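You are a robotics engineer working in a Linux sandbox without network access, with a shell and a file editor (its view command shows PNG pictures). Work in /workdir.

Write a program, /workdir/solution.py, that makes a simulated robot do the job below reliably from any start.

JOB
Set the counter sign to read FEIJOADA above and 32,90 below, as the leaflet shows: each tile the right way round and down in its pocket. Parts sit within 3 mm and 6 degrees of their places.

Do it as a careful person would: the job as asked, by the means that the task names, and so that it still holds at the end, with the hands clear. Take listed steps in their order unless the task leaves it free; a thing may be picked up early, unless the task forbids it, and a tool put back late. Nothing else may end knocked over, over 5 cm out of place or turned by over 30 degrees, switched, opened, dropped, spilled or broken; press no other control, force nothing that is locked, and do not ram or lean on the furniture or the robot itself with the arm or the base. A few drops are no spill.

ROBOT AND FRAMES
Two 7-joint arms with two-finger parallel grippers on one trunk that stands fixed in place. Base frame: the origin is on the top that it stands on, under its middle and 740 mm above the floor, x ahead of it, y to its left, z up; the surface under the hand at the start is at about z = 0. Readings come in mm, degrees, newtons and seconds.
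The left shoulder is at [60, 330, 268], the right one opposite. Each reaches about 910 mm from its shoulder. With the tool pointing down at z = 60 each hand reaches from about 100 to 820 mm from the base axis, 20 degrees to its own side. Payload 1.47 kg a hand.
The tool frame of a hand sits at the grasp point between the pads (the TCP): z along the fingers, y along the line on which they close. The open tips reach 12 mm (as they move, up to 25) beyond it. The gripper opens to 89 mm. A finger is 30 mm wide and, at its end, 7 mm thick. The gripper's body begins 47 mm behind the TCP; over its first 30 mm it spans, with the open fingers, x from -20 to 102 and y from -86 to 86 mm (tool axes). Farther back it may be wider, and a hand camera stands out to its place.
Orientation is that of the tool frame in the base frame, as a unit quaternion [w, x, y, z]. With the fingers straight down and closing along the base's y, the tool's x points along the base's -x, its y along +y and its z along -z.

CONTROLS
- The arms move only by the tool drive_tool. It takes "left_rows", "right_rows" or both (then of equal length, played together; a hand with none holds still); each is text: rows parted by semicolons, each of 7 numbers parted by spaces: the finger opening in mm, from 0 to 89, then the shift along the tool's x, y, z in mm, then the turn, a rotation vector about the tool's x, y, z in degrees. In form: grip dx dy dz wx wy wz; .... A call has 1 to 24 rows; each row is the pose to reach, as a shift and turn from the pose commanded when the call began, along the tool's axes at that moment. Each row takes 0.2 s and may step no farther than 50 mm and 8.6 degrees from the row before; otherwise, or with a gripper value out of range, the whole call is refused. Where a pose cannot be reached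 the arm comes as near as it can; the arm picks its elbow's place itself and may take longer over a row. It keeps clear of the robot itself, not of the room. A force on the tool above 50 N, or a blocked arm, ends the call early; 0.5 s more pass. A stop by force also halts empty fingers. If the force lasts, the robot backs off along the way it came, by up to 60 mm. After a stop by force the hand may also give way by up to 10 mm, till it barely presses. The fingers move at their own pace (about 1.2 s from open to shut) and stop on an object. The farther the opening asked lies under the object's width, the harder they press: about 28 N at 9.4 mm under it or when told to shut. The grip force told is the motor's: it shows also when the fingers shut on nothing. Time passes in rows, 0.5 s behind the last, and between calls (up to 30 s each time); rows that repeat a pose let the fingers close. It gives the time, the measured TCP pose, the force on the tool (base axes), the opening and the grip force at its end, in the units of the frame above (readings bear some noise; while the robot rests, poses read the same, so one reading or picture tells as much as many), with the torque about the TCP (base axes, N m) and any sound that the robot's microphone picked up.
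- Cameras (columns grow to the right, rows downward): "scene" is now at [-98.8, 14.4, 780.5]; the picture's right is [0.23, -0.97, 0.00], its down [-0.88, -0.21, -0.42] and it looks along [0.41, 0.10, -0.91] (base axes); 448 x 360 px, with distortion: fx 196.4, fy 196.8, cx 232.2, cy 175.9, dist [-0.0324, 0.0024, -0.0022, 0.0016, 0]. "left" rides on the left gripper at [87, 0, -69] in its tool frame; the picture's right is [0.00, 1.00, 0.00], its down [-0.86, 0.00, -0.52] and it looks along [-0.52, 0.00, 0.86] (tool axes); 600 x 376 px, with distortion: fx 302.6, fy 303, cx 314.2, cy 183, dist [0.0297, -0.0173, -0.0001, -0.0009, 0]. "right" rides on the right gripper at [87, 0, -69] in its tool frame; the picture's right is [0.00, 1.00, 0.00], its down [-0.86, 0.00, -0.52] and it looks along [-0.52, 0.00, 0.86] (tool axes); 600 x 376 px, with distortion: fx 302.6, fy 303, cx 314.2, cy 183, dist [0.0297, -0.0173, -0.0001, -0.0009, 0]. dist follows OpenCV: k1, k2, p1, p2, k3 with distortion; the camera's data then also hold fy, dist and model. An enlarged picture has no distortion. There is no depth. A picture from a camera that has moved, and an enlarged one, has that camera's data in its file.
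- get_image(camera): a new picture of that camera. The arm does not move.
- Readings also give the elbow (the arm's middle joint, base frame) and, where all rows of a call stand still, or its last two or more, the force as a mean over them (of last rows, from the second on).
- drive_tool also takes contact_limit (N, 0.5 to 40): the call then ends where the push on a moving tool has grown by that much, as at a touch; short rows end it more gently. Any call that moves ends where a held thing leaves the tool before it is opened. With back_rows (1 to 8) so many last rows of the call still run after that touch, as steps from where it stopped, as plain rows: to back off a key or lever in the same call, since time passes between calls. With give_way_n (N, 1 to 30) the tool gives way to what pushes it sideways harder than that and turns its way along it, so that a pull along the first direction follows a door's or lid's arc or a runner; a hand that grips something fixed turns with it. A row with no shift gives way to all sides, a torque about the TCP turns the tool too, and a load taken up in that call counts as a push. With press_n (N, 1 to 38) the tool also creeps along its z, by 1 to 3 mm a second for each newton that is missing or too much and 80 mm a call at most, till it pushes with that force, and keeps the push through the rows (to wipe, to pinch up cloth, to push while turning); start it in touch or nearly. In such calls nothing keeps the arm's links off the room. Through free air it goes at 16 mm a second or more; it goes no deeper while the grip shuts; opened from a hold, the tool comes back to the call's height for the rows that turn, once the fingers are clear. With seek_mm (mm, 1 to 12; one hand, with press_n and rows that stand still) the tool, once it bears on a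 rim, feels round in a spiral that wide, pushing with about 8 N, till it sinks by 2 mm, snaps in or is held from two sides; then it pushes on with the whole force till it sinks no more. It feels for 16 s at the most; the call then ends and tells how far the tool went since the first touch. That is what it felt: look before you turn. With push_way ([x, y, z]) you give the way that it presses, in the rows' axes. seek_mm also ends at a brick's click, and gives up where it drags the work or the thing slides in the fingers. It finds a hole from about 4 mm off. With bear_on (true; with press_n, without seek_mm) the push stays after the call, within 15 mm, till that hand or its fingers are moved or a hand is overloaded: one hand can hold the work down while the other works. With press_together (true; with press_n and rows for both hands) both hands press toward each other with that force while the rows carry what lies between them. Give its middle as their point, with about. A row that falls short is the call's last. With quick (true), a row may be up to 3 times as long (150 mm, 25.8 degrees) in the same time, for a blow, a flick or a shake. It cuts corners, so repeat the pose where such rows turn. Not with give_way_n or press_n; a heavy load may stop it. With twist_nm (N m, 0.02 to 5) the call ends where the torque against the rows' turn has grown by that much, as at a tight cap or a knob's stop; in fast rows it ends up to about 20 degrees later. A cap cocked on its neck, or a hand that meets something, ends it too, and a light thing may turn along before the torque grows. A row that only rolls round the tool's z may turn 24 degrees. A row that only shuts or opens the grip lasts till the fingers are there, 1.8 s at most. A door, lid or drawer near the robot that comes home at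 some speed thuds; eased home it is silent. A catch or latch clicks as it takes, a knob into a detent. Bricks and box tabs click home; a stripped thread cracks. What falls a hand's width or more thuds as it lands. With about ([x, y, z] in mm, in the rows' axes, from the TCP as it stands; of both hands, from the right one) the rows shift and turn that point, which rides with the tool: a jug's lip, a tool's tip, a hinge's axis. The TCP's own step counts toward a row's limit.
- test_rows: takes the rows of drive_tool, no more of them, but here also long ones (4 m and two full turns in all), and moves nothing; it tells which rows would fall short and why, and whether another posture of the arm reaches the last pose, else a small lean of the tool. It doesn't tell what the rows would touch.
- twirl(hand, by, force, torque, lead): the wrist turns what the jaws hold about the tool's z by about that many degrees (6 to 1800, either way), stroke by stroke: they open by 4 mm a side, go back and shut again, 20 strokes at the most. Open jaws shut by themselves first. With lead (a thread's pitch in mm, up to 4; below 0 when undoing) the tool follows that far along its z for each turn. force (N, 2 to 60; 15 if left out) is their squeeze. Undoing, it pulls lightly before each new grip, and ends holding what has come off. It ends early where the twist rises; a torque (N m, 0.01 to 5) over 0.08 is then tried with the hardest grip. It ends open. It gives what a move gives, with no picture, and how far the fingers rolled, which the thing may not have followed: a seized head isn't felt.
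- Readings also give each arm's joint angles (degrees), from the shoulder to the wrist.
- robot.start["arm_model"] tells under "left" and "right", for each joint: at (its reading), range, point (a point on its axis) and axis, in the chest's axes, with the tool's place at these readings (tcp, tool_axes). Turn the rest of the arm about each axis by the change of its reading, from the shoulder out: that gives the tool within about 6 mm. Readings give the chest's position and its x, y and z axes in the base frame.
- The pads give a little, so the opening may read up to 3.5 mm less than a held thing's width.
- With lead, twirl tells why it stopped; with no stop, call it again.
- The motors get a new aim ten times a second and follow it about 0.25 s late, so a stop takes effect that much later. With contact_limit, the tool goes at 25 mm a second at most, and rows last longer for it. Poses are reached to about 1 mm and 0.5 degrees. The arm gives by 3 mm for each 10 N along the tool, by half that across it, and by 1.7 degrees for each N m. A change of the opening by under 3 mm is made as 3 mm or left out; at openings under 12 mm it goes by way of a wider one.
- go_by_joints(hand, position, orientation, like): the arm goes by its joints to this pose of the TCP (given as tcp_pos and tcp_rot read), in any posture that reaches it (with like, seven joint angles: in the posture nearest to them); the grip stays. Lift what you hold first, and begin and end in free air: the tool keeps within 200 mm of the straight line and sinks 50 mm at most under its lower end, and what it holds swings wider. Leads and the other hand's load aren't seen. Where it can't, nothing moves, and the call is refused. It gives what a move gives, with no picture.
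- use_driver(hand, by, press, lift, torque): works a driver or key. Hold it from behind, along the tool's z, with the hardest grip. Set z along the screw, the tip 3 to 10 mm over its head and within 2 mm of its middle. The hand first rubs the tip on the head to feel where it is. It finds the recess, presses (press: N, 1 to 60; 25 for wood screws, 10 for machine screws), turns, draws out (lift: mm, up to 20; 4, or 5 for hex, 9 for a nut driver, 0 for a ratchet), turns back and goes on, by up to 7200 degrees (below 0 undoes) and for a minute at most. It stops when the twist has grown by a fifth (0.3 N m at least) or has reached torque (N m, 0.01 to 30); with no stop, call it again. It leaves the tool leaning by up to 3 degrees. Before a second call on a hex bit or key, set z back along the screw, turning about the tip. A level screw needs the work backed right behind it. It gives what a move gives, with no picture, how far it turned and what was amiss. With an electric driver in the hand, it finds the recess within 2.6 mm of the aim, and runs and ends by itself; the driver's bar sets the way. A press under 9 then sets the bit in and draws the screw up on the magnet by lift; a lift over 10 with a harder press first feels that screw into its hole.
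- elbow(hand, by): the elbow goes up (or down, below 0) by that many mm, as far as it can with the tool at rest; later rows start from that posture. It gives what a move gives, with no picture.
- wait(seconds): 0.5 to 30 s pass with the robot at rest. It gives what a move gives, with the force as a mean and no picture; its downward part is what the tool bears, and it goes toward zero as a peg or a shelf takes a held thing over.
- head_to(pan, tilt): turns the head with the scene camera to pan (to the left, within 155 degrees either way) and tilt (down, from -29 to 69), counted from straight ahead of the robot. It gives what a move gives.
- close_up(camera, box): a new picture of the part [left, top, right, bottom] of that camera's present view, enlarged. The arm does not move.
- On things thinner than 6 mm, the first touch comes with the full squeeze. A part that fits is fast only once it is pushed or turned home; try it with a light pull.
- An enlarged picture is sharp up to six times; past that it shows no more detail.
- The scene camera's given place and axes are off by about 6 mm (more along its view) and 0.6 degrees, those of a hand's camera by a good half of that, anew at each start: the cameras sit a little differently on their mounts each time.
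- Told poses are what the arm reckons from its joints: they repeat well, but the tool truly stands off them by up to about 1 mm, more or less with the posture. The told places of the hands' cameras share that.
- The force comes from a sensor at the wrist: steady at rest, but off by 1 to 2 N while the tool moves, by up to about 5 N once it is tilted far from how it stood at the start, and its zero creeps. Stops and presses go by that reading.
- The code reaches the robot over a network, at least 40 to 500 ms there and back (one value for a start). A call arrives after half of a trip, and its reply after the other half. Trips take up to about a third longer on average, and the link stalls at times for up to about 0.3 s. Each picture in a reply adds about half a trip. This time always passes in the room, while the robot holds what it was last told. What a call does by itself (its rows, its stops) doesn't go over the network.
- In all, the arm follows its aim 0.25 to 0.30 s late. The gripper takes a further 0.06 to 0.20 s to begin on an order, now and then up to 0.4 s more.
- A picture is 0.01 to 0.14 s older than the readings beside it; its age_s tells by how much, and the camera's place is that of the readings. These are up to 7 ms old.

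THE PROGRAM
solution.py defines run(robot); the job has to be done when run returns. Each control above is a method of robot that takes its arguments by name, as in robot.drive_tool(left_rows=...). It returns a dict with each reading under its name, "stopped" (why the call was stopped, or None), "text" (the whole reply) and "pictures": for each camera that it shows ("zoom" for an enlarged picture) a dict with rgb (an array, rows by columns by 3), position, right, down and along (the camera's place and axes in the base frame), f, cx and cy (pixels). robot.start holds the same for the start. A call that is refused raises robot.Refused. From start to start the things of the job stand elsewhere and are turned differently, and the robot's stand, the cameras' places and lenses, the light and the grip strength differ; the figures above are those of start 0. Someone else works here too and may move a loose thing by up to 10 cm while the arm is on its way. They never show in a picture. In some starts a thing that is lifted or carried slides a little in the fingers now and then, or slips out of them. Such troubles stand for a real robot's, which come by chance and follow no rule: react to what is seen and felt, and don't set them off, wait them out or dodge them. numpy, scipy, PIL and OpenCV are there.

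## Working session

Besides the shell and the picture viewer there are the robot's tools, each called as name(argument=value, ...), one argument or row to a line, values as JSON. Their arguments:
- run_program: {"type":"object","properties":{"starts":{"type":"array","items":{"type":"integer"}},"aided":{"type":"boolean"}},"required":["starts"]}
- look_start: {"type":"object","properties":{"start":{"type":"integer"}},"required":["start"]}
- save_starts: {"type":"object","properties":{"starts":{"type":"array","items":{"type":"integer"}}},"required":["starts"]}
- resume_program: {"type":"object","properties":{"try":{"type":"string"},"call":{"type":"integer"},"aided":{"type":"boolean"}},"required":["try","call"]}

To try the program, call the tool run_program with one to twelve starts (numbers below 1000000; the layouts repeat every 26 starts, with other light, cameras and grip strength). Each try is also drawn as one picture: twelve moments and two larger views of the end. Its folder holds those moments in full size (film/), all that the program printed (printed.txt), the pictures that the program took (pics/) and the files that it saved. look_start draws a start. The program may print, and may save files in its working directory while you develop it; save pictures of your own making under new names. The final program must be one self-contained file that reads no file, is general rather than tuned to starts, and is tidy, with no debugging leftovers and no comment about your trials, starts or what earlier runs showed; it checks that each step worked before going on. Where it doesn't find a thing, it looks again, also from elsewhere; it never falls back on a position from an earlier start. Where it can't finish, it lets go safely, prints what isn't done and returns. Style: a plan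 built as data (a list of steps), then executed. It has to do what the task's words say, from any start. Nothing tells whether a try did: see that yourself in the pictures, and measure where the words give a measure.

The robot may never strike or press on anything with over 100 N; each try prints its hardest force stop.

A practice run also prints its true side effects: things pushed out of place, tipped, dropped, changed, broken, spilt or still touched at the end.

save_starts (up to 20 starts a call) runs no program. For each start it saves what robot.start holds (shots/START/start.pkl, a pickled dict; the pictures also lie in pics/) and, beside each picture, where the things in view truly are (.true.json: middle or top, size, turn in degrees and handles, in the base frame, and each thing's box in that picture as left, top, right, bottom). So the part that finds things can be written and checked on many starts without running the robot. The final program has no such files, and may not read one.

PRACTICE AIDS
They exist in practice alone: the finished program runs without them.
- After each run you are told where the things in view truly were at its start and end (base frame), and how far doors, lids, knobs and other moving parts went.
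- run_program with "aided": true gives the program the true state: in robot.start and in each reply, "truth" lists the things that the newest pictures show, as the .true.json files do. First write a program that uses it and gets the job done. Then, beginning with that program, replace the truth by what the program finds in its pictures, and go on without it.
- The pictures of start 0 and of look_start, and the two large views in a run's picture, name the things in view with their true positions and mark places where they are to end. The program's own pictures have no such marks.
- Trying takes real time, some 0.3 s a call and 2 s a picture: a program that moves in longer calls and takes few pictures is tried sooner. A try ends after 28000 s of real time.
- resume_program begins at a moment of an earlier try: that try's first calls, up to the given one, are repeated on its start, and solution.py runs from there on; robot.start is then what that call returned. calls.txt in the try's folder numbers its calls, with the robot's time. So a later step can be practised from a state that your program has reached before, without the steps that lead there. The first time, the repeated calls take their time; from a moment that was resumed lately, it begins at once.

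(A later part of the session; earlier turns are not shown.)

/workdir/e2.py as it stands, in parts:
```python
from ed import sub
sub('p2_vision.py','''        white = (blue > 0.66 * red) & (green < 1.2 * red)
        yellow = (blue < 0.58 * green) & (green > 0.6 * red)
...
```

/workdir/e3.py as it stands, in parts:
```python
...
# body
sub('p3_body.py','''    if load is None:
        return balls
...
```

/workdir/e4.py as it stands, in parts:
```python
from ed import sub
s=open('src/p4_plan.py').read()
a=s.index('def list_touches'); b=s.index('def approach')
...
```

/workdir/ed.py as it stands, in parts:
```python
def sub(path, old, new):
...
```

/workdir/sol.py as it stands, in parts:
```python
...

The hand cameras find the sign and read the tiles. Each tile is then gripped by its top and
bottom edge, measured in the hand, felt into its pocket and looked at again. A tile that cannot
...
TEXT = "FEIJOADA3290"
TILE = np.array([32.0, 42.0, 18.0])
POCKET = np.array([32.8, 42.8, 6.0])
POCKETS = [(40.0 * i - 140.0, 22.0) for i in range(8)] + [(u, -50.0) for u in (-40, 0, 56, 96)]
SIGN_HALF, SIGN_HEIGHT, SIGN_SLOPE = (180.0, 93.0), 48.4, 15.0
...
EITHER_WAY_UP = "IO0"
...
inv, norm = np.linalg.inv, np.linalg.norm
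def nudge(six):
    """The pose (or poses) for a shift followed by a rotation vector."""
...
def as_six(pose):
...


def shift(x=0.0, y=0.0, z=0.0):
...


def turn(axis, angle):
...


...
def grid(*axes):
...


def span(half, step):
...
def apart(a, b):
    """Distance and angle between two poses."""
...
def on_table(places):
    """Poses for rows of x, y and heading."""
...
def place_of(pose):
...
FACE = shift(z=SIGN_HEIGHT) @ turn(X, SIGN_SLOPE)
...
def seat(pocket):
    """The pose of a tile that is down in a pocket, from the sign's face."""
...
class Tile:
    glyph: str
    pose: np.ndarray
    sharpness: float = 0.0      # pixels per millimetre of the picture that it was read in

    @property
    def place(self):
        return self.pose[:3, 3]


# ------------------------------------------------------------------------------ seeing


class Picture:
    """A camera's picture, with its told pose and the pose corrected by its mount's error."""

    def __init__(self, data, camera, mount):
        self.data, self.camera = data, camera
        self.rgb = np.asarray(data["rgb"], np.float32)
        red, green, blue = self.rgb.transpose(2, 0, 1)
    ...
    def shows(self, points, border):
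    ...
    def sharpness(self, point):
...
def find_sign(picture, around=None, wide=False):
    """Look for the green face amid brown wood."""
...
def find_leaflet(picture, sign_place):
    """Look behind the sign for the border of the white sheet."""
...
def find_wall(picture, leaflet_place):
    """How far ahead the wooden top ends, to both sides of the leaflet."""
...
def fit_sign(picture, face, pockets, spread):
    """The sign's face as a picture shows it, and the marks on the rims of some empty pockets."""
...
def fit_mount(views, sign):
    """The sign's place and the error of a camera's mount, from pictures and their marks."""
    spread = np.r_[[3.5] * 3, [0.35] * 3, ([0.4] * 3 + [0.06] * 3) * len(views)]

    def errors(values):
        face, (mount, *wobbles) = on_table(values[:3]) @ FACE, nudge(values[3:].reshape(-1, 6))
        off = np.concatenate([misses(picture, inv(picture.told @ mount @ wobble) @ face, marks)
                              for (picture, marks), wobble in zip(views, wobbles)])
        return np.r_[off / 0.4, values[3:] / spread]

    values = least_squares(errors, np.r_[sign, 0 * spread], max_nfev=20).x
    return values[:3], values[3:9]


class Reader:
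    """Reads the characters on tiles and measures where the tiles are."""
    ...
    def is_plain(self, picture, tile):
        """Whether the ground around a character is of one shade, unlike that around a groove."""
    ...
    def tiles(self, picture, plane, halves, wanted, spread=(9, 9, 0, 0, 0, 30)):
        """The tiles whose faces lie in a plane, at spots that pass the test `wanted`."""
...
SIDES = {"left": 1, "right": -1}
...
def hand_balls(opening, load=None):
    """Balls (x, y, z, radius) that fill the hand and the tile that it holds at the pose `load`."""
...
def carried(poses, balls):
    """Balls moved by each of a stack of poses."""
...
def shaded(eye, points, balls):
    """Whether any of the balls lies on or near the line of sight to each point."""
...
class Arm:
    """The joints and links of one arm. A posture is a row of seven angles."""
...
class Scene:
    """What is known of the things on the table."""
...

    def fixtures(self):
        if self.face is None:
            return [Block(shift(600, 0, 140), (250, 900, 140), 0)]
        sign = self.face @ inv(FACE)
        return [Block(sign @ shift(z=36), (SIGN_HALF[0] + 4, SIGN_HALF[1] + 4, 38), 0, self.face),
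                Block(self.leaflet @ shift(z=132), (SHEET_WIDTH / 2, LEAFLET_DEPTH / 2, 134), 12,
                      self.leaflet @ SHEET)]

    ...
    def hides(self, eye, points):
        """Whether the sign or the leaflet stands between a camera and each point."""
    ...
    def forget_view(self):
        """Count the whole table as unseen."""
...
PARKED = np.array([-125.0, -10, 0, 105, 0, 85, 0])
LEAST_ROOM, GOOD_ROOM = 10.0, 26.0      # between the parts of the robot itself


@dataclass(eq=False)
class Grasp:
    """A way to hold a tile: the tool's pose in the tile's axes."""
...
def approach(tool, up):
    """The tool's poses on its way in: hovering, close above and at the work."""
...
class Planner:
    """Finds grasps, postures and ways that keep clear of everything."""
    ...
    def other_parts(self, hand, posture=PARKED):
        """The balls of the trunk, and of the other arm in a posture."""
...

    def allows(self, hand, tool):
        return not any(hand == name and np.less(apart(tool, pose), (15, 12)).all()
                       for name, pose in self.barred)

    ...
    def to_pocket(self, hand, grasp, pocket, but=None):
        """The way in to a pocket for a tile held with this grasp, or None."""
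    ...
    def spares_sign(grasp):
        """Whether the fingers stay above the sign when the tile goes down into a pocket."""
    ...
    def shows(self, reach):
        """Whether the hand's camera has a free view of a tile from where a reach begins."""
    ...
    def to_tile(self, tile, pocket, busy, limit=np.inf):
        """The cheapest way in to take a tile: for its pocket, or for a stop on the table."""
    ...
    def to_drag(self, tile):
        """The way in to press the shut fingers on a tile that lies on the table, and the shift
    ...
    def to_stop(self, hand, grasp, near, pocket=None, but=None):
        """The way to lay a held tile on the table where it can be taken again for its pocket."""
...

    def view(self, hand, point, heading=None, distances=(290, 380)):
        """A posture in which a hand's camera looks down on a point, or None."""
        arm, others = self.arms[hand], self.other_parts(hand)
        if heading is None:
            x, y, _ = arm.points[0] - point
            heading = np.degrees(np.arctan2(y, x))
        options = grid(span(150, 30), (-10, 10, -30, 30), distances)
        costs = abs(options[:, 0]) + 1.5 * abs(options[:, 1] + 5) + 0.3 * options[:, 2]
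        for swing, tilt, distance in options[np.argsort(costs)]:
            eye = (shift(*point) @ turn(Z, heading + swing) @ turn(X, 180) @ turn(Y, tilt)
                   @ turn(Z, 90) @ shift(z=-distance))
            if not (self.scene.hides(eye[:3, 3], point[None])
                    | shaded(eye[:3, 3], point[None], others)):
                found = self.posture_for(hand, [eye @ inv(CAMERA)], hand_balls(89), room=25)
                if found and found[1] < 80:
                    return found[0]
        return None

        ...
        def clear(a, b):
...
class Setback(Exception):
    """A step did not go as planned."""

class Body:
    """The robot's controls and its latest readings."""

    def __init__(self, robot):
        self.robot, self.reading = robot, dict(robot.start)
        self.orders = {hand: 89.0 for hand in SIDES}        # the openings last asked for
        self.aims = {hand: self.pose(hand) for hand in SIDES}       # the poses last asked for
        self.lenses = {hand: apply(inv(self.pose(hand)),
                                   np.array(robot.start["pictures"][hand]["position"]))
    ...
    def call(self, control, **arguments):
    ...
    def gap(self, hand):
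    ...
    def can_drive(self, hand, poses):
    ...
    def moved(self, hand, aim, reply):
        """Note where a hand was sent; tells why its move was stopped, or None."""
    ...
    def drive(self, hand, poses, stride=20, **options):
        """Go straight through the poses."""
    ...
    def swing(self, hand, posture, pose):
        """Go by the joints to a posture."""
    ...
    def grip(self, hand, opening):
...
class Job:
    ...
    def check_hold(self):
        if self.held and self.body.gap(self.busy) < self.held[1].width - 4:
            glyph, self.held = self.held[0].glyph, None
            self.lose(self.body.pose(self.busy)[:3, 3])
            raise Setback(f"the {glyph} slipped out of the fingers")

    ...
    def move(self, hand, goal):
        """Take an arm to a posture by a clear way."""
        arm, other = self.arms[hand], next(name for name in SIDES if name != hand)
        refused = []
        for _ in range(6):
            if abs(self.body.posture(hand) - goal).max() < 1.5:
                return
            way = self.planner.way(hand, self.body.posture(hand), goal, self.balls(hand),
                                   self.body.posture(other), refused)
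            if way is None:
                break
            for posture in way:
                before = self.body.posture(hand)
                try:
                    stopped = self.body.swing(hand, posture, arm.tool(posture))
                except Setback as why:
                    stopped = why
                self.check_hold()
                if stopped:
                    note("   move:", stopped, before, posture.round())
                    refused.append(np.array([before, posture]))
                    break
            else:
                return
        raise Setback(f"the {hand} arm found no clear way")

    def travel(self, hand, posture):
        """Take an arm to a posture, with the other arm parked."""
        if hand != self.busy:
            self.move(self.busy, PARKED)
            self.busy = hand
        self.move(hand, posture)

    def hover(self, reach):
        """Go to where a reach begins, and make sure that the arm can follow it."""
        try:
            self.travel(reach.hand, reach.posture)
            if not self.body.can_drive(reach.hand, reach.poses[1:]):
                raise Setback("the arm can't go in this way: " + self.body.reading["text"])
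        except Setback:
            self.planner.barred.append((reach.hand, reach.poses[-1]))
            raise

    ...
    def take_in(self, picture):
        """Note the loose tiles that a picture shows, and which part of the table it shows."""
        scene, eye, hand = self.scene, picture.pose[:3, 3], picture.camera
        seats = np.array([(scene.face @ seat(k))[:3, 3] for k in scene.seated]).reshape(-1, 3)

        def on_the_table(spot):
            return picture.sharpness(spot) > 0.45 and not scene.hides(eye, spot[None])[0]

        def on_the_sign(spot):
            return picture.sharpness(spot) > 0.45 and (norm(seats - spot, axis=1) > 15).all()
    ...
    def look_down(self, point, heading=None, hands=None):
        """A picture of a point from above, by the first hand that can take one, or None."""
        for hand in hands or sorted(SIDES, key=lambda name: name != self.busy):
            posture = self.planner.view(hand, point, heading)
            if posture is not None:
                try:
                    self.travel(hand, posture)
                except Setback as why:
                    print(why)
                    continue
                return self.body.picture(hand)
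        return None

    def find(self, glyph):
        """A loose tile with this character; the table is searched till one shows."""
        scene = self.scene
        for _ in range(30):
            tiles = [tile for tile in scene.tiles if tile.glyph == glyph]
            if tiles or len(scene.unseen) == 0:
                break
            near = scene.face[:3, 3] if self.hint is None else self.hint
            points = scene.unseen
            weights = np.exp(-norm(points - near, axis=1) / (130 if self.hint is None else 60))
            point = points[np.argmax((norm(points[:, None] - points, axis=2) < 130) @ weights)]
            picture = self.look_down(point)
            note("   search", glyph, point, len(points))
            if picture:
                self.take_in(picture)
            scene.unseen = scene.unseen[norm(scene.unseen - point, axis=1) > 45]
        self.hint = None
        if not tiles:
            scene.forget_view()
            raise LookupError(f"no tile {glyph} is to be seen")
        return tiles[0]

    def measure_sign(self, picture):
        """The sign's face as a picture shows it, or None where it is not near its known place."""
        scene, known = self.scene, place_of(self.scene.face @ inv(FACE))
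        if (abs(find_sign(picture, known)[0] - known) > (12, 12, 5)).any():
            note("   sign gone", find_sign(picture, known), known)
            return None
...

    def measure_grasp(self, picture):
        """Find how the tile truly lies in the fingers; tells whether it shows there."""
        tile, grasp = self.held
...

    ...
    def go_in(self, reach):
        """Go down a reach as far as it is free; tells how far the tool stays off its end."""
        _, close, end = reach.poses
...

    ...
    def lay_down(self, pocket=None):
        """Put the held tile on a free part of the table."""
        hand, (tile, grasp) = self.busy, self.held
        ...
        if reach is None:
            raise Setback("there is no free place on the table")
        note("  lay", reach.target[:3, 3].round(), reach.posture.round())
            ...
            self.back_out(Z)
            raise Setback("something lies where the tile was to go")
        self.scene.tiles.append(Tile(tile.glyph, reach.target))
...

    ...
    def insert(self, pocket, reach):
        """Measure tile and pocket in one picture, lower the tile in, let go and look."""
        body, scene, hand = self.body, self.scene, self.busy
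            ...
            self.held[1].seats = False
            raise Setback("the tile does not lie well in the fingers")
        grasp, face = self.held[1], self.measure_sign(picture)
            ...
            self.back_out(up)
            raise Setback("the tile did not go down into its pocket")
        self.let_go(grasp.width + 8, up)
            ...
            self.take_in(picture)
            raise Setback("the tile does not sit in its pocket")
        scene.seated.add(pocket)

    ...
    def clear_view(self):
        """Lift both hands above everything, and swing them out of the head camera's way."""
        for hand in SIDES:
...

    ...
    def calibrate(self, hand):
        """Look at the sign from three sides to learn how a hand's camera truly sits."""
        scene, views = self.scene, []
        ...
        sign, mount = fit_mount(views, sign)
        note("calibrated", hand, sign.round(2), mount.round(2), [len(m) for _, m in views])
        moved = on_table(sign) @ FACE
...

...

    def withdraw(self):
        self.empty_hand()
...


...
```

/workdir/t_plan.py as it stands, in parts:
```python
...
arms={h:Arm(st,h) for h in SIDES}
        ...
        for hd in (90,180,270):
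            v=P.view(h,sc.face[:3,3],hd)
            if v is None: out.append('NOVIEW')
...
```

```bash
cd /workdir && cat > src/p6_job.py <<'E'
# ------------------------------------------------------------------------------ the job


def note(*words):
    print(*words)


class Job:
    """The steps of the job. Each one tells whether its aim was seen to be reached."""

    def __init__(self, robot):
        self.body, self.scene, self.reader = Body(robot), Scene(), Reader()
        self.arms = {hand: Arm(robot.start, hand) for hand in SIDES}
        self.planner = Planner(self.arms, self.scene)
        self.busy = "left"          # the hand in use; the other one is parked
        self.held = None            # the tile in that hand, and its grasp
        self.hint = None            # where a tile was last lost
        self.cramped = set()        # the pockets whose tiles had no easy grasp
        self.inspected = set()      # the pockets seen to be right since a tile was last touched

    # Getting about.

    def balls(self, hand):
        load = self.held[1].load if self.held and hand == self.busy else None
        return hand_balls(self.body.gap(hand), load)

    def check_hold(self):
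        if self.held and self.body.gap(self.busy) < self.held[1].width - 4:
            glyph, self.held = self.held[0].glyph, None
            self.lose(self.body.pose(self.busy)[:3, 3])
            note("   SLIP", self.body.pose(self.busy)[:3].round(2).tolist(), self.body.reading["clock"])
            raise Setback(f"the {glyph} slipped out of the fingers")

    def lose(self, place):
        self.hint = place
        self.scene.forget_view()

    def move(self, hand, goal):
        """Take an arm to a posture by a clear way."""
        body, arm, refused = self.body, self.arms[hand], []
        other = body.posture(next(name for name in SIDES if name != hand))
        while len(refused) < 3:
            if abs(body.posture(hand) - goal).max() < 1.5:
                return
            way = self.planner.way(hand, body.posture(hand), goal, self.balls(hand), other, refused)
            if way is None:
                break
            for posture in way:
                before = body.posture(hand)
                try:
                    stopped = body.swing(hand, posture, arm.tool(posture))
                except Setback as why:
                    note("   move:", str(why)[:50], before.round(), posture.round())
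                    refused.append(np.array([before, posture]))
                    break
                self.check_hold()
                if stopped:
                    note("   STOP:", stopped, before.round(), posture.round(), body.posture(hand))
                    body.swing(hand, before, arm.tool(before))
                    raise Setback(f"the {hand} arm was stopped on its way: {stopped}")
            else:
                return
        raise Setback(f"the {hand} arm found no clear way")

    def travel(self, hand, posture):
        """Take an arm to a posture, with the other arm parked."""
        if hand != self.busy:
            self.move(self.busy, PARKED)
            self.busy = hand
        self.move(hand, posture)

    def hover(self, reach):
        """Go to where a reach begins, and make sure that the arm can follow it."""
        held = self.held
        try:
            self.travel(reach.hand, reach.posture)
            if not self.body.can_drive(reach.hand, reach.poses[1:]):
                raise Setback("the arm can't go in this way")
        except Setback:
            if self.held is held:
                self.planner.bar(reach)
            raise

    def go_in(self, reach):
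        """Go down a reach as far as it is free; tells how far the tool stays off its end."""
        _, close, end = reach.poses
        self.inspected.clear()
        if not self.body.drive(reach.hand, [close], contact_limit=8):
            self.body.drive(reach.hand, [end], contact_limit=8)
        note("   in", self.body.reading["stopped"], as_six(inv(end) @ self.body.pose(reach.hand)).round(1))
        self.check_hold()
        return apart(end, self.body.pose(reach.hand))[0]

    def back_out(self, up):
        self.body.drive(self.busy, approach(self.body.aims[self.busy], up)[1::-1])
        self.check_hold()

    # Looking.

    def take_in(self, picture):
        """Note the loose tiles that a picture shows, and which part of the table it shows."""
        scene, eye, hand = self.scene, picture.pose[:3, 3], picture.camera
        seats = np.array([(scene.face @ seat(k))[:3, 3] for k in scene.seated]).reshape(-1, 3)

        def on_the_table(spot):
            return (picture.sharpness(spot) > 0.45 and scene.reaches_to(spot)
                    and not scene.hides(eye, spot[None])[0])

        def on_the_sign(spot):
            return picture.sharpness(spot) > 0.45 and (norm(seats - spot, axis=1) > 15).all()

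        found = self.reader.tiles(picture, shift(*eye[:2], TILE[2]), (420, 420), on_the_table)
        raised = self.reader.tiles(picture, scene.face @ shift(z=15), np.add(SIGN_HALF, 20),
                                   on_the_sign, (9, 9, 4, 8, 8, 30))
        found += [tile for tile in raised if on_the_sign(tile.place)
                  and all(norm(tile.place - other.place) > 22 for other in found)
                  and (tile.glyph != "I" or self.reader.is_plain(picture, tile))]
        new = [(t.glyph, *t.place.round().tolist()) for t in found if not any(
            o.glyph == t.glyph and norm(o.place - t.place) < 5 for o in scene.tiles)]
        new and note("   saw", new)
        for tile in found:
            near = [old for old in scene.tiles if norm(old.place - tile.place) < 22]
            if all(tile.sharpness > min(0.8 * old.sharpness, 1.0) for old in near):
                scene.tiles = [old for old in scene.tiles if old not in near and (
                    old.glyph != tile.glyph or TEXT.count(tile.glyph) > 1)] + [tile]
        fingers = carried(self.body.pose(hand)[None], self.balls(hand))[0]
        shading = np.vstack([self.planner.other_parts(hand),
                             fingers[norm(fingers[:, :3] - eye, axis=1) > 70]])
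        points = scene.unseen
        scene.unseen = points[~picture.shows(points, 25) | scene.hides(eye, points)
                              | shaded(eye, points, shading)
                              | (norm(points - eye, axis=1) > min(480, 1.7 * eye[2]))]
        return found

    def look_down(self, point, heading=None, hands=None, distances=(290, 380)):
        """A picture of a point from above, by the first hand that can take one, or None."""
        for hand in hands or sorted(SIDES, key=lambda name: name != self.busy):
            posture = self.planner.view(hand, point, heading, distances)
            if posture is not None:
                try:
                    self.travel(hand, posture)
                except Setback as why:
                    print(why)
                    continue
                if not self.held:
                    self.body.grip(hand, max(self.body.orders[hand], 40))
                return self.body.picture(hand)
        return None

    def find(self, glyph):
        """A loose tile with this character. Till one shows, the table is searched, and then
        once more from other sides."""
        scene = self.scene
        for heading in (None, 150):
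            while len(scene.unseen) and not scene.tiles_with(glyph):
                near = scene.face[:3, 3] if self.hint is None else self.hint
                points = scene.unseen
                weights = np.exp(-norm(points - near, axis=1) / (130 if self.hint is None else 60))
                point = points[np.argmax((norm(points[:, None] - points, axis=2) < 130) @ weights)]
                picture = self.look_down(point, heading)
                note("   search", glyph, point.round(), len(points), bool(picture))
                if picture:
                    self.take_in(picture)
                scene.unseen = scene.unseen[norm(scene.unseen - point, axis=1) > 70]
            if scene.tiles_with(glyph):
                self.hint = None
                return scene.tiles_with(glyph)[0]
            scene.forget_view()
        raise Impasse(f"no tile {glyph} is to be seen")

    def look_again(self, tile, reach):
        """The tile as the hand that hovers over it sees it, if it is still about there."""
        found = self.take_in(self.body.picture(reach.hand))
        angles = (0, 180) if tile.glyph in EITHER_WAY_UP else (0,)
        for seen, angle in itertools.product(found, angles):
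            pose = seen.pose @ turn(Z, angle)
            if seen.glyph == tile.glyph and np.less(apart(pose, tile.pose), (20, 12)).all():
                seen.pose = pose
                return seen
        if tile in self.scene.tiles:
            self.scene.tiles.remove(tile)
            self.planner.bar(reach)
            self.lose(tile.place)
        raise Setback("the tile was not where it had been seen")

    def measure_sign(self, picture):
        """The sign's face as a picture shows it, or None where it is not near its known place."""
        scene = self.scene
        if (abs(find_sign(picture, scene.sign)[0] - scene.sign) > (12, 12, 5)).any():
            note("   sign gone", find_sign(picture, scene.sign), scene.sign)
            return None
        face, marks = fit_sign(picture, scene.face, set(range(len(POCKETS))) - scene.seated,
                               (1.5, 1.5, 0.4, 0.05, 0.05, 0.4))
        note("   sign", as_six(inv(scene.face) @ face).round(2)[[0, 1, 2, 5]], len(marks))
        if len(marks) < 8:
            return None
        scene.face = on_table(place_of(face @ inv(FACE))) @ FACE
        return face

    def locate_sign(self):
        """Look at the whole sign, in case it was moved."""
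        scene = self.scene
        for heading in (180, 120, 240):
            picture = self.look_down(scene.face[:3, 3], heading)
            place, score = find_sign(picture, scene.sign, wide=True) if picture else (None, 0)
            note("   locate", place, scene.sign, score)
            if score > 0.6:
                if (abs(place - scene.sign) > (3, 3, 1.5)).any():
                    scene.face = on_table(place) @ FACE
                self.measure_sign(picture)
                return
        raise Setback("the sign is not to be seen")

    def measure_grasp(self, picture):
        """Find how the tile truly lies in the fingers; tells whether it shows there."""
        tile, grasp = self.held
        tool = self.body.pose(self.busy)
        pads, pose = tool @ shift(z=20), tool @ grasp.load
        slides = nudge(grid(span(12, 2), [0], span(12, 2), [0], span(36, 6), [0]))
        poses = pads @ slides @ inv(pads) @ pose
        scores = self.reader.scores(picture, tile.glyph, poses)[:, 0]
        clamped = abs(grasp.pose[:2, 1]) > 0.7
        fits = [self.reader.fit(picture, tile.glyph, guess, np.r_[
                    np.where(clamped, 0.5, 2), 1.5, np.where(clamped, roll, 0.2), 0.2])
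                for guess, roll in ((pose, 0.7), (poses[scores.argmax()], 6))]
        scores = [self.reader.score(picture, tile.glyph, fit) for fit in fits]
        fit = fits[int(scores[1] > scores[0] + 0.02)]
        note("   held", tile.glyph, as_six(inv(pose) @ fit).round(2), np.round(scores, 2),
             round(grasp.pose[0, 0], 2))
        if max(scores) > 0.75:
            self.held = tile, Grasp(inv(fit) @ tool, grasp.width, grasp.opening, seats=grasp.seats)
        return max(scores) > 0.75

    def is_seated(self, picture, pocket):
        """Whether a picture from close by shows the right tile level and down in a pocket."""
        glyph, place = TEXT[pocket], self.scene.face @ seat(pocket)
        if picture.sharpness(place[:3, 3]) < 1.2:
            return False
        poses = place @ on_table(grid(span(6, 1.5), span(6, 1.5), [0]))
        guess = poses[self.reader.scores(picture, glyph, poses).argmax()]
        pose = self.reader.fit(picture, glyph, guess, (3, 3, 2, 3, 3, 6))
        six, score = as_six(inv(place) @ pose), self.reader.score(picture, glyph, pose)
        note("   seated", glyph, six.round(1), round(score, 2))
        return score > 0.75 and norm(six[:2]) < 7 and six[2] < 1.5 and norm(six[3:]) < 5

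    # Handling a tile.

    def take(self, pocket):
        """Find the tile for a pocket and grip it; one in a tight spot is drawn out instead."""
        body, planner, tile = self.body, self.planner, self.find(TEXT[pocket])
        limit = np.inf if pocket in self.cramped else AWKWARD
        reach = planner.to_tile(tile, pocket, self.busy, limit)
        if reach is None:
            self.cramped.add(pocket)
            drag = planner.to_drag(tile)
            if drag:
                self.drag(tile, *drag)
            elif limit > AWKWARD:
                raise Impasse(f"the {tile.glyph} is out of reach")
            return
        hand, grasp = reach.hand, reach.grasp
        note("  take", tile.glyph, hand, tile.place.round(), "cost", round(grasp.cost), grasp.width,
             round(reach.strain), reach.posture.round())
        self.hover(reach)
        body.grip(hand, grasp.opening)
        tile = self.look_again(tile, reach)
        reach = planner.reach(hand, grasp, tile.pose, grasp.opening, tile)
        if reach is None:
            raise Setback("the tile needs another grasp")
        off = self.go_in(reach)
        if off < 3:
            body.grip(hand, grasp.width - 12)
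        if off < 3 and abs(body.gap(hand) - grasp.width) < 3.5:
            self.scene.tiles.remove(tile)
            self.held = tile, grasp
        else:
            body.grip(hand, grasp.opening)
        self.back_out(tile.pose[:3, 2])
        if not self.held:
            if not body.can_drive(hand, reach.poses) or tile.missed:
                planner.bar(reach)
            self.missed = True
            raise Setback("the fingers did not get hold of the tile")

    def drag(self, tile, reach, step):
        """Press the shut fingers on a tile and draw it over the table."""
        body, hand = self.body, reach.hand
        note("  drag", tile.glyph, hand, tile.place.round(), step.round(), round(reach.strain), reach.posture.round())
        body.grip(hand, 0)
        self.hover(reach)
        self.planner.bar(reach)
        _, close, touch = reach.poses
        if self.go_in(reach) < 4:
            down = touch[:3, :3].T @ -Z
            body.drive(hand, [shift(z=-4) @ touch], stride=1, contact_limit=4)
            note("   touch", body.reading["stopped"], (body.pose(hand) - touch)[:3, 3].round(1))
            if body.reading["stopped"]:
                body.drive(hand, [shift(*step) @ body.aims[hand]], stride=7, press_n=7,
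                           push_way=down.tolist())
                note("   drawn", body.reading["text"][:300], (body.pose(hand) - touch)[:3, 3].round(1))
        tile.pose = shift(*(body.pose(hand) - touch)[:2, 3]) @ tile.pose
        tile.sharpness = 0.0
        self.back_out(Z)

    def let_go(self, opening, up):
        self.held = None
        self.body.grip(self.busy, opening)
        self.back_out(up)

    def lay_down(self, pocket=None):
        """Put the held tile on a free part of the table."""
        hand, (tile, grasp) = self.busy, self.held
        near = self.body.pose(hand)[:3, 3]
        reach = (self.planner.to_stop(hand, grasp, near, pocket)
                 or self.planner.to_stop(hand, grasp, near))
        if reach is None:
            raise Impasse("there is no free place on the table")
        note("  lay", reach.target[:3, 3].round(), reach.posture.round())
        self.hover(reach)
        known = self.measure_grasp(self.body.picture(hand))
        reach.grasp = self.held[1]
        if self.go_in(reach) > (8 if known else 16):
            self.planner.bar(reach)
            self.back_out(Z)
            raise Setback("something lies where the tile was to go")
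        self.scene.tiles.append(Tile(tile.glyph, reach.target))
        self.let_go(grasp.opening, Z)

    def lower(self, tool, face):
        """Lower the held tile till the tool is at its pose; tells whether it got there. Where it
        stops on the pocket's bevelled rim, its height tells how far off it is, and it is tried
        again where the pocket most likely lies."""
        body, hand, axes = self.body, self.busy, face[:3, :3]

        def at(*offset):
            return shift(*(axes @ offset)) @ tool

        self.inspected.clear()
        if body.drive(hand, [at(0, 0, 30), at(0, 0, 11)], stride=8, contact_limit=6):
            return False
        offsets = grid(span(4, 0.2), span(4, 0.2))
        odds = 1 / (1 + (offsets ** 2).sum(1))
        for _ in range(9):
            aim = offsets[odds.argmax()]
            body.drive(hand, [at(*aim, 10)])
            body.drive(hand, [at(*aim, -0.5)], stride=2, contact_limit=5)
            self.check_hold()
            *place, height = (body.pose(hand)[:3, 3] - tool[:3, 3]) @ axes
            note("   down", aim.round(1), np.round(place, 1), round(height, 1))
            if not 1.5 < height < POCKET[2] + 2:
                return height <= 1.5
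            off = abs(offsets - place).max(1)
            odds *= np.exp(-((np.minimum(3.6 + 0.8 * off, 5.6) - height) / 0.65) ** 2) + 0.03
            odds *= np.clip(np.minimum(off, abs(offsets - aim).max(1)) / 0.8, 0.3, 1)
        return False

    def insert(self, pocket, reach):
        """Measure tile and pocket in one picture, lower the tile in, let go and look."""
        body, scene, hand = self.body, self.scene, self.busy
        note("  insert", round(reach.strain), reach.posture.round())
        self.hover(reach)
        picture, within = body.picture(hand), inv(scene.face) @ reach.target
        if not (self.measure_grasp(picture) and self.planner.spares_sign(self.held[1])):
            self.held[1].seats = False
            raise Setback("the tile does not lie well in the fingers")
        grasp, face = self.held[1], self.measure_sign(picture)
        if face is None:
            self.planner.bar(reach)
            self.locate_sign()
            raise Setback("the pocket was not where it had been seen")
        up, tool = face[:3, 2], face @ within @ grasp.pose
        if not self.lower(tool, face):
            self.back_out(up)
            raise Setback("the tile did not go down into its pocket")
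        self.let_go(grasp.width + 8, up)
        picture = body.picture(hand)
        if not self.is_seated(picture, pocket):
            self.lose(tool[:3, 3])
            self.take_in(picture)
            raise Setback("the tile does not sit in its pocket")
        scene.seated.add(pocket)

    # The steps.

    def clear_view(self):
        """Lift both hands above everything, and swing them out of the head camera's way."""
        for hand in SIDES:
            pose = self.body.pose(hand)
            x, _, z = pose[:3, 3]
            self.body.drive(hand, [shift(min(400 - x, 0), 0, max(380 - z, 0)) @ pose], stride=40)
        for hand in SIDES:
            self.move(hand, PARKED)
        return True

    def survey(self):
        """Find the sign, the leaflet and the wall with the head camera."""
        for pan in (0, 25, -25):
            self.body.call("head_to", pan=pan, tilt=65)
            picture = self.body.picture("scene")
            sign, score = find_sign(picture)
            if score > 0.6:
                leaflet, _ = find_leaflet(picture, sign)
                self.scene.face, self.scene.leaflet = on_table(sign) @ FACE, on_table(leaflet)
                self.scene.wall = find_wall(picture, leaflet)
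                self.scene.forget_view()
                return True
        return False

    def calibrate(self, hand):
        """Look at the sign from three sides to learn how a hand's camera truly sits."""
        scene, views = self.scene, []
        for heading in (90, 180, 270):
            picture = self.look_down(scene.face[:3, 3], heading, [hand])
            if picture:
                sign, _ = find_sign(picture, scene.sign, wide=True)
                _, marks = fit_sign(picture, on_table(sign) @ FACE, range(len(POCKETS)),
                                    (6, 6, 6, 1, 1, 1))
                if len(marks) > 60:
                    views.append((picture, marks))
                    found = sign
        if len(views) < 2:
            return False
        sign, mount, misfit = fit_mount(views, found)
        note("calibrated", hand, sign.round(2), mount.round(2), [len(m) for _, m in views], round(misfit, 2))
        if misfit > 1.5:
            return False
        error = np.r_[(sign - scene.sign)[:2], 0]
        if norm(error) < 25:        # the head camera was off by this much
            scene.leaflet, scene.wall = shift(*error) @ scene.leaflet, scene.wall + error[0]
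        scene.face, self.body.mounts[hand] = on_table(sign) @ FACE, mount
        for picture, _ in views:
            self.take_in(Picture(picture.data, hand, mount))
        return True

    def set_tile(self, pocket):
        """Bring the right tile one stage nearer to sitting in a pocket."""
        if pocket in self.scene.seated:
            return True
        if self.held and self.held[0].glyph != TEXT[pocket]:
            self.lay_down()
        if not self.held:
            self.take(pocket)
        if self.held:
            reach = self.planner.to_pocket(self.busy, self.held[1], pocket)
            if reach:
                self.insert(pocket, reach)
            else:
                self.lay_down(pocket)
        return pocket in self.scene.seated

    def inspect(self):
        """Look at every set tile from close by; one that is not down in its pocket counts as
        loose again."""
        scene = self.scene
        if self.held:
            self.lay_down()
        if scene.seated - self.inspected:
            self.locate_sign()
        for pocket in sorted(scene.seated, key=lambda k: abs(abs(POCKETS[k][0]) - 80)):
            place, looked = (scene.face @ seat(pocket))[:3, 3], False
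            for heading in (90, 270):
                picture = pocket not in self.inspected and self.look_down(
                    place, heading, distances=(190, 230))
                if picture:
                    note("  inspect", pocket, heading)
                    looked = True
                    self.inspected |= {k for k in scene.seated - self.inspected
                                       if self.is_seated(picture, k)}
            if looked and pocket not in self.inspected:
                scene.seated.remove(pocket)
                self.lose(place)
        return True

    def withdraw(self):
        """Put down what is still held, and take the hand away."""
        if self.held:
            self.lay_down()
        self.move(self.busy, PARKED)
        return True


@dataclass
class Step:
    name: str
    action: callable
    arguments: tuple = ()
    tries: int = 3
    needed: bool = False        # nothing more can be done without it

    def carry_out(self):
        """Try till the action tells that it has worked; tells whether it did."""
        for _ in range(self.tries):
            try:
                if self.action(*self.arguments):
                    return True
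            except Setback as why:
                print(f"{self.name}: {why}")
            except Impasse as why:
                print(f"{self.name}: {why}")
                break
        return False


def make_plan(job):
    """The steps in their order. The later rounds only mend what an inspection finds amiss."""
    looking = [Step("clear the view", job.clear_view, needed=True),
               Step("find the sign", job.survey, needed=True)]
    looking += [Step(f"calibrate the {hand} camera", job.calibrate, (hand,))
                for hand in ("right", "left")]
    setting = [Step(f"set the {glyph}", job.set_tile, (pocket,), tries=14)
               for pocket, glyph in enumerate(TEXT)]
    return looking + 3 * (setting + [Step("inspect the sign", job.inspect)])


def run(robot):
    job = Job(robot)
    try:
        for step in make_plan(job):
            if not step.carry_out() and step.needed:
                print(f"Not done: {step.name}.")
                break
    finally:
        if not Step("withdraw", job.withdraw, tries=4).carry_out():
            print("Not done: the hand could not be emptied and withdrawn.")
    missing = [glyph for pocket, glyph in enumerate(TEXT) if pocket not in job.scene.seated]
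    print(f"Not done: {', '.join(missing)} not set." if missing else "All tiles are set.")
    note("END", job.body.reading["clock"])
E
cat > e5.py <<'E'
from ed import sub
sub('p6_job.py','''            if not body.can_drive(hand, reach.poses) or tile.missed:
                planner.bar(reach)
            self.missed = True
''','''            planner.bar(reach)
''')
sub('p5_hands.py','''class Body:''','''class Impasse(Exception):
    """A step can't be done as things stand."""


class Body:''')
sub('p4_plan.py','''    def allows(self, hand, tool):''','''    def bar(self, reach):
        self.barred.append((reach.hand, reach.poses[-1]))

    def allows(self, hand, tool):''')
sub('p4_plan.py','heading=None, distances=(290, 380)):','heading, distances):')
sub('p4_plan.py','''GOOD_ROOM = 10.0, 26.0      # between the parts of the robot itself
''','''GOOD_ROOM = 10.0, 26.0      # between the parts of the robot itself
AWKWARD = 330.0                         # the cost beyond which a tile is better drawn out first
''')
sub('p3_body.py','''    def fixtures(self):
        if self.face is None:''','''    @property
    def sign(self):
        """The sign's place on the table: x, y and heading."""
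        return place_of(self.face @ inv(FACE))

    def tiles_with(self, glyph):
        return [tile for tile in self.tiles if tile.glyph == glyph]

    def reaches_to(self, point):
        """Whether the table reaches to a point."""
        return -90 < point[0] < self.wall and abs(point[1] - self.face[1, 3]) < 720

    def fixtures(self):
        if self.face is None:''')
sub('p2_vision.py','''    """The sign's place and the error of a camera's mount, from pictures and their marks."""''','''    """The sign's place and the error of a camera's mount, from pictures and their marks, and
    the misfit that is left: under 1 where the pictures agree."""''')
sub('p2_vision.py','''    values = least_squares(errors, np.r_[sign, 0 * spread], max_nfev=20).x
    return values[:3], values[3:9]''','''    fit = least_squares(errors, np.r_[sign, 0 * spread], max_nfev=20)
    return fit.x[:3], fit.x[3:9], np.sqrt(np.mean(fit.fun ** 2))''')
E
python3 e5.py && sed -i 's/P.view(h,sc.face\[:3,3\],hd)/P.view(h,sc.face[:3,3],hd,(290,380))/' t_plan.py && cat > dev3.py <<'E'
def make_plan(job):
    looking = [Step("clear the view", job.clear_view, needed=True), Step("find the sign", job.survey, needed=True)]
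    looking += [Step(f"calibrate the {hand} camera", job.calibrate, (hand,)) for hand in ("right", "left")]
    return looking + [Step(f"set the {TEXT[k]}", job.set_tile, (k,), tries=6) for k in (5,7,8,10)] + [Step("inspect the sign", job.inspect)]
E
python3 build.py dev3.py && python3 -m pyflakes sol.py; python3 -c "import sol"
```

```text
python3.13: No module named pyflakes
```

run_program(
  starts=[0,12],
)

```text
start 0: the program ran to its end; ended at 953 s after 426 calls; force stops 0; side effects: placa tile9 is still touched; picture: runs/017_start0/film.png
truly, at the start (base frame, mm): letter f tile middle [427.0, -250.0, 9.0], turned 137.0 degrees; letter e tile middle [144.0, -142.0, 9.0], turned 133.0 degrees; letter i tile middle [406.0, 511.0, 9.0], turned -89.0 degrees; letter j tile middle [268.0, 357.0, 9.0], turned -74.0 degrees; letter o tile middle [204.0, -203.0, 9.0], turned -5.0 degrees; letter d tile middle [384.0, -382.0, 9.0], turned -142.0 degrees; letter a tile middle [168.0, -317.0, 9.0], turned -77.0 degrees; figure three tile middle [189.0, 331.0, 9.0], turned 149.0 degrees; figure two tile middle [316.0, -125.0, 9.0], turned -145.0 degrees; figure nine tile middle [101.0, -251.0, 9.0], turned -82.0 degrees; figure zero tile middle [285.0, 633.0, 9.0], turned 93.0 degrees; sign leaflet middle [516.0, 33.0, 133.0], turned -93.0 degrees; counter sign middle [256.0, 100.0, 36.0], turned -90.0 degrees; letter r tile middle [370.0, 350.0, 9.0], turned -93.0 degrees; figure five tile middle [285.0, 430.0, 9.0], turned -83.0 degrees
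truly, at the end (base frame, mm): letter f tile middle [427.0, -250.0, 9.0], turned 137.0 degrees; letter e tile middle [144.0, -142.0, 9.0], turned 133.0 degrees; letter i tile middle [406.0, 511.0, 9.0], turned -89.0 degrees; letter j tile middle [268.0, 357.0, 9.0], turned -74.0 degrees; letter o tile middle [204.0, -203.0, 9.0], turned -5.0 degrees; letter a tile middle [277.0, 40.0, 57.0], turned -90.0 degrees; letter d tile middle [384.0, -382.0, 9.0], turned -142.0 degrees; letter a tile middle [277.0, -40.0, 57.0], turned -90.0 degrees; figure three tile middle [-182.0, 677.0, 343.0], turned 125.0 degrees; figure two tile middle [316.0, -125.0, 9.0], turned -145.0 degrees; figure nine tile middle [101.0, -251.0, 9.0], turned -82.0 degrees
570. -560.   18.] 148 True
   search 3 [420. 550.  18.] 145 True
   search 3 [-60. 340.  18.] 34 False
   search 3 [480. 460.  18.] 32 True
   search 3 [ 90. 490.  18.] 27 True
   search 3 [-60. 700.  18.] 14 True
   search 3 [180. 760.  18.] 9 True
   search 3 [600. 760.  18.] 5 True
   search 3 [  0. 760.  18.] 1 True
set the 3: no tile 3 is to be seen
  drag 9 left [ 102. -251.   18.] [-55.  95.   0.] 346 [  60.   51.    5.   74.   46.   89. -133.]
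set the 9: the arm can't go in this way
  drag 9 left [ 102. -251.   18.] [-55.  95.   0.] 542 [  67.   39.    3.   86.   37.   75. -127.]
set the 9: the arm can't go in this way
  drag 9 right [ 102. -251.   18.] [-55.  95.   0.] 563 [  31.  -31.  -11.  168.    9.   80. -161.]
set the 9: the arm can't go in this way
  drag 9 left [ 102. -251.   18.] [-55.  95.   0.] 565 [  61.   30.    3.  112.   70.   63. -136.]
set the 9: the arm can't go in this way
  drag 9 left [ 102. -251.   18.] [103. -38.   0.] 729 [ 78.  15.   9. 127. -88.  19. 107.]
   move: go_by_joints was refused: it found no way there; n [  56.   15.    7.  110.   62.   70. -120.] [ 78.  15.   9. 127. -88.  19. 107.]
   move: go_by_joints was refused: it found no way there; n [  55.   11.    7.  107.   60.   74. -113.] [ 78.  15.   9. 127. -88.  19. 107.]
   move: go_by_joints was refused: it found no way there; n [  54.    8.    7.  101.   58.   78. -106.] [ 78.  15.   9. 127. -88.  19. 107.]
set the 9: the left arm found no clear way
  drag 9 left [ 102. -251.   18.] [103. -38.   0.] 731 [  63.   42.    8.   82.   33.   75. -125.]
set the 9: the arm can't go in this way
   locate [ 221.87368215  116.41273621 -105.97769659] [256.87368215 100.41273621 -89.97769659] 0.5489676956691862
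   move: go_by_joints was refused: it found no way there; n [  39.  -19.   -0.  133.   13.   83. -145.] [ -6. -24.  51. 128.  11.  88. 157.]
   move: go_by_joints was refused: it found no way there; n [  39.  -20.   -1.  125.   13.   92. -143.] [ -6. -24.  51. 128.  11.  88. 157.]
   move: go_by_joints was refused: it found no way there; n [  39.  -20.   -1.  125.   13.   92. -143.] [ -6. -25.  48. 119.  10.  98. 155.]
the left arm found no clear way
   locate [257.87368215  99.41273621 -90.47769659] [256.87368215 100.41273621 -89.97769659] 0.8818726583214886
   sign [ 0.17  0.32 -0.05  0.03] 183
  inspect 5 90
   seated A [ 0.9 -0.3 -1.2  0.7 -0.9  0.3] 0.99
   seated A [ 0.8 -0.7 -1.   0.7 -0.5  0.2] 0.99
Not done: F, E, I, J, O, D, 3, 2, 9, 0 not set.
END 952.6

start 12: the program ran to its end; ended at 307 s after 158 calls; force stops 0; side effects: none; picture: runs/017_start12/film.png
truly, at the start (base frame, mm): letter f tile middle [491.0, -152.0, 9.0], turned -1.0 degrees; letter e tile middle [150.0, -71.0, 9.0], turned 43.0 degrees; letter i tile middle [412.0, 394.0, 9.0], turned -149.0 degrees; letter j tile middle [342.0, 308.0, 9.0], turned -9.0 degrees; letter o tile middle [339.0, -218.0, 9.0], turned -166.0 degrees; letter a tile middle [220.0, 334.0, 9.0], turned 99.0 degrees; letter d tile middle [359.0, -383.0, 9.0], turned -112.0 degrees; letter a tile middle [259.0, -220.0, 9.0], turned 68.0 degrees; figure three tile middle [62.0, 245.0, 9.0], turned 1.0 degrees; figure two tile middle [442.0, -213.0, 9.0], turned -10.0 degrees; figure nine tile middle [176.0, -177.0, 9.0], turned -74.0 degrees; figure zero tile middle [406.0, 482.0, 9.0], turned 9.0 degrees; counter sign middle [306.0, 50.0, 36.0], turned -90.0 degrees; sign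 leaflet middle [607.0, 143.0, 133.0], turned -99.0 degrees; letter r tile middle [420.0, 300.0, 9.0], turned -93.0 degrees
truly, at the end (base frame, mm): letter f tile middle [491.0, -152.0, 9.0], turned -1.0 degrees; letter e tile middle [150.0, -71.0, 9.0], turned 43.0 degrees; letter i tile middle [412.0, 394.0, 9.0], turned -149.0 degrees; letter j tile middle [342.0, 308.0, 9.0], turned -9.0 degrees; letter o tile middle [339.0, -218.0, 9.0], turned -166.0 degrees; letter a tile middle [326.0, -90.0, 57.0], turned -90.0 degrees; letter d tile middle [359.0, -383.0, 9.0], turned -112.0 degrees; letter a tile middle [327.0, -10.0, 57.0], turned -90.0 degrees; figure three tile middle [257.0, 90.0, 38.0], turned -90.0 degrees; figure two tile middle [442.0, -213.0, 9.0], turned -10.0 degrees; figure nine tile middle [257.0, -7.0, 38.0], turned -90.0 degrees; figure zero tile middle [406.0, 482.0, 9.0], turned 9.0 degrees
in None [-0.3 -1.  -0.  -0.1 -0.   0.2]
  insert 65 [ 21. -17.  36. 146. -13.  53. 156.]
   held A [ 0.31 -0.33  0.57  0.    0.45  0.02] [0.95 0.95] 0.97
   sign [ 0.   -0.01  0.35 -0.24] 68
   down [0. 0.] [-0.4  0.2] -0.2
   seated A [-0.3  0.2 -1.4 -0.9 -0.   0.2] 0.99
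  drag 3 right [ 60. 245.  18.] [  19. -108.    0.] 455 [  60.   27.    7.  117.   72.   58. -137.]
   in None [ 0.  -0.2  0.6 -0.1  0.1  0.3]
   touch stopped in row 5 (right hand): the force on the tool changed by as much as was asked; the commanded pose now lies on the row's line, as far along as the tool got [ 0.2  0.5 -0.6]
   drawn clock: 177.4
left_tcp_pos: [-183.5, 678.3, 366.5]
left_tcp_rot: [0.0, 0.461, 0.887, -0.001]
left_wrist_force: [0.3, 0.2, 0.3]
left_ft_torque: [-0.02, 0.03, 0.0]
left_finger_gap: 49.9
left_gripper_force: 0.0
left_joint angles: [-118.9, -10.1, -5.3, 105.0, -1.0, 85.0, 1.0]
left_elbow: [56.1, 327.9, 56 [  20.2 -106.5   -1.3]
  take 3 right [ 81. 139.  18.] cost 0 42.0 39 [ 53.  12.  35. 127. -10.  44. -86.]
   in None [-0.  -0.4  0.2  0.  -0.1  0. ]
   SLIP [[-1.0, -0.01, 0.0, 81.6], [-0.01, 1.0, 0.0, 136.8], [-0.0, -0.0, -1.0, 106.4]] 193.2
set the 3: the 3 slipped out of the fingers
   search 3 [ 60. 140.  18.] 1066 True
   saw [('3', 79.0, 139.0, 18.0)]
  take 3 right [ 79. 139.  18.] cost 0 42.0 39 [ 53.  12.  35. 127. -10.  44. -90.]
   in None [-0.3  0.3  0.1 -0.2 -0.2  0. ]
  insert 15 [ 75.   2.  -2. 133. -21.  42.  -1.]
   held 3 [ 0.25  0.05 -3.16  0.03  0.   -0.05] [0.97 0.97] -1.0
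   sign [ 0.27  0.02 -0.15  0.01] 125
   down [0. 0.] [-0.3 -0. ] 4.5
   down [0.8 0. ] [0.5 0.3] 0.0
   seated 3 [ 1.  -0.6 -1.6  0.   0.5 -0.2] 1.0
  take 9 left [ 175. -176.   18.] cost 0 42.0 0 [ 77.  18.  -0. 115.   0.  47.   3.]
   in None [-0.4 -0.   0.4  0.   0.  -0.2]
  insert 14 [ 67. -13.   1. 149. -22.  40.  -5.]
   held 9 [ 0.39 -0.2   0.55  0.03  0.45  0.02] [0.96 0.96] 1.0
   sign [-0.24 -0.03  0.12  0.18] 98
   down [0. 0.] [-0.1 -0.3] -0.2
   seated 9 [-0.5 -0.2 -1.6 -0.3  1.2  0.2] 0.99
   locate [305.76174559  51.12839807 -90.9569932 ] [305.76174559  50.12839807 -89.9569932 ] 0.9338372305722306
   sign [-0.32  0.36  0.01  0.01] 153
  inspect 5 90
   seated 3 [-0.1 -1.4 -1.1  0.2  0.8 -0.4] 0.0
   seated 9 [ 0.8 -1.5 -1.3  0.  -0.2  0.1] 0.98
   seated A [ 0.9 -0.3 -1.6  1.6 -0.1  0.4] 0.99
   seated A [ 0.9 -0.7 -1.4  1.3 -0.8  1. ] 0.99
  inspect 8 90
   seated 3 [ 0.5 -1.1 -1.7  0.4  0.2 -0.4] 1.0
Not done: F, E, I, J, O, D, 2, 0 not set.
END 306.8
```

```bash
cd /workdir && grep -v "^left_\|^right_" runs/017_start0/printed.txt | cut -c1-190 | head -75
```

```text
calibrated right [256.89 100.1  -89.99] [-1.58 -4.84 -0.5  -0.18  0.1   0.03] [235, 240, 240] 0.35
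   saw [('E', 145.0, -142.0, 18.0), ('3', 189.0, 332.0, 18.0), ('J', 269.0, 357.0, 18.0), ('2', 317.0, -126.0, 18.0), ('R', 371.0, 351.0, 18.0)]
calibrated left [255.98 100.14 -89.85] [-3.92  1.18 -6.21 -0.28  0.03  0.04] [236, 240, 235] 0.31
   saw [('O', 204.0, -203.0, 18.0)]
   search A [450. 337.  18.] 752 True
   saw [('I', 406.0, 512.0, 18.0)]
   search A [210. 457.  18.] 659 True
   saw [('A', 68.0, 422.0, 18.0), ('P', 200.0, 510.0, 18.0), ('0', 285.0, 635.0, 18.0), ('5', 286.0, 430.0, 18.0)]
  drag A left [ 68. 422.  18.] [ 19. 108.   0.] 237 [ -97.  -35.  -34.  167.    0.   78. -150.]
   in None [ 0.1  0.4  0.   0.2 -0.1 -0.1]
   touch stopped in row 3 (left hand): the force on the tool changed by as much as was asked; the commanded pose now lies on the row's line, as far along as the tool got [-0.3 -0.3 -0.4]
   drawn clock: 114.6
  take A left [ 87. 530.  18.] cost 19 42.0 21 [ -94.  -35.   -1.  168.   11.   59. -142.]
   in None [-0.1  0.3 -0.2 -0.1 -0.  -0.3]
  insert 13 [ 55. -35.   2. 168.  -7.  25. -30.]
   held A [-0.14 -0.12 -0.63  0.01  0.28  0.04] [0.95 0.95] 0.97
   sign [-0.24 -0.2  -0.   -0.01] 157
   down [0. 0.] [-0.   0.4] -0.4
   seated A [-0.4  0.5 -2.7 -0.4  0.4  0.3] 0.99
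the left arm found no clear way
   search A [  30. -173.   18.] 535 True
   saw [('9', 102.0, -251.0, 18.0), ('A', 169.0, -316.0, 18.0)]
  take A left [ 169. -316.   18.] cost 109 32.0 32 [  58.   54.    8.   65.   38.   76. -118.]
   in None [ 0.3  0.6  0.1  0.2 -0.1 -0.2]
  insert 12 [  47.   14.   -0.  113.   22.   76. -143.]
   held A [ 0.12  0.04 -0.17 -0.11  0.01 -0.04] [0.96 0.96] -0.0
   sign [ 0.23  0.61 -0.08  0.  ] 151
   down [0. 0.] [-0.1  0.1] -0.3
   seated A [-0.3 -0.6 -1.8  0.5 -0.7 -0. ] 0.99
  take 3 left [189. 331.  18.] cost 75 32.0 43 [ -29.  -34.   -2.  169.   13.   73. -159.]
   in None [ 0.4  0.2  0.  -0.2  0.3  0.2]
  insert 79 [117. -42. -11. 176. -51.  75. 138.]
   move: go_by_joints was refused: it found no way there; n [ -28.  -42.   -4.  162.   11.   87. -155.] [117. -42. -11. 176. -51.  75. 138.]
   move: go_by_joints was refused: it found no way there; n [ -25.  -46.   -6.  154.   10.   97. -151.] [117. -42. -11. 176. -51.  75. 138.]
   move: go_by_joints was refused: it found no way there; n [ -22.  -46.   -8.  145.   10.  107. -147.] [117. -42. -11. 176. -51.  75. 138.]
set the 3: the left arm found no clear way
  lay [490. 380.  18.] [ -16.   26.    0.  103.   14.   78. -157.]
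   held 3 [ 0.13 -0.42 -0.65 -0.01  0.    0.01] [0.99 0.99] 0.0
   in None [ 0.   0.5 -0.1 -0.2  0.1  0.1]
  take 3 left [490. 380.  18.] cost 0 42.0 0 [ -7.   4.  -0. 135.  -0.  42. 128.]
   in None [0.1 0.2 0.4 0.3 0.  0. ]
  insert 74 [ 86. -56. -19. 175. -35.  61.   2.]
   held 3 [-0.23 -0.05  0.41 -0.03  0.13 -0.01] [0.98 0.97] 1.0
   sign gone (array([256.44407078, 152.20030893, -89.84390373]), np.float64(0.4678138688735126)) [256.44407078 100.20030893 -89.84390373]
   locate [ 217.44407078  118.20030893 -106.84390373] [256.44407078 100.20030893 -89.84390373] 0.5390514489874174
   move: go_by_joints was refused: it found no way there; n [  38.  -19.    1.  133.   13.   83. -145.] [ -6. -24.  51. 128.  11.  88. 157.]
   move: go_by_joints was refused: it found no way there; n [  38.  -20.    0.  125.   13.   92. -143.] [ -6. -24.  51. 128.  11.  88. 157.]
   move: go_by_joints was refused: it found no way there; n [  38.  -20.    0.  125.   13.   92. -143.] [ -6. -25.  48. 119.  10.  98. 156.]
the left arm found no clear way
   locate [257.44407078  98.20030893 -89.84390373] [256.44407078 100.20030893 -89.84390373] 0.906574986885365
   sign [-0.18  0.35 -0.32 -0.14] 194
set the 3: the pocket was not where it had been seen
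  lay [ 250. -140.   18.] [ 45. -30.   0. 166.  -0.  43.  45.]
   held 3 [-1.127e+01  0.000e+00 -1.103e+01  0.000e+00 -3.000e+01 -2.000e-02] [0.12 0.23] 1.0
   in None [ 0.  -0.1  0.1 -0.1 -0.1  0. ]
  take 3 right [ 250. -140.   18.] cost 0 42.0 4 [  45.  -30.    0.  166.    0.   43. -135.]
set the 3: the tile was not where it had been seen
   search 3 [ 240. -140.   18.] 977 True
   saw [('F', 429.0, -250.0, 18.0)]
   search 3 [300. -20.  80.] 839 True
   search 3 [ 120. -260.   18.] 764 True
   search 3 [360.  40.  18.] 685 True
   search 3 [ 480. -410.   18.] 660 True
   saw [('D', 385.0, -383.0, 18.0)]
   search 3 [-30.  40.  18.] 573 False
   search 3 [   0. -380.   18.] 561 False
   search 3 [ 30. 160.  18.] 549 True
   search 3 [  60. -470.   18.] 499 True
   search 3 [420. 220.  18.] 476 True
   search 3 [-60. -80.  18.] 441 True
   search 3 [ -60. -320.   18.] 437 False
   search 3 [630. -80.  18.] 434 False
   search 3 [  30. -260.   18.] 424 False
   search 3 [ 120. -380.   18.] 423 False
   search 3 [ 570. -410.   18.] 422 True
```

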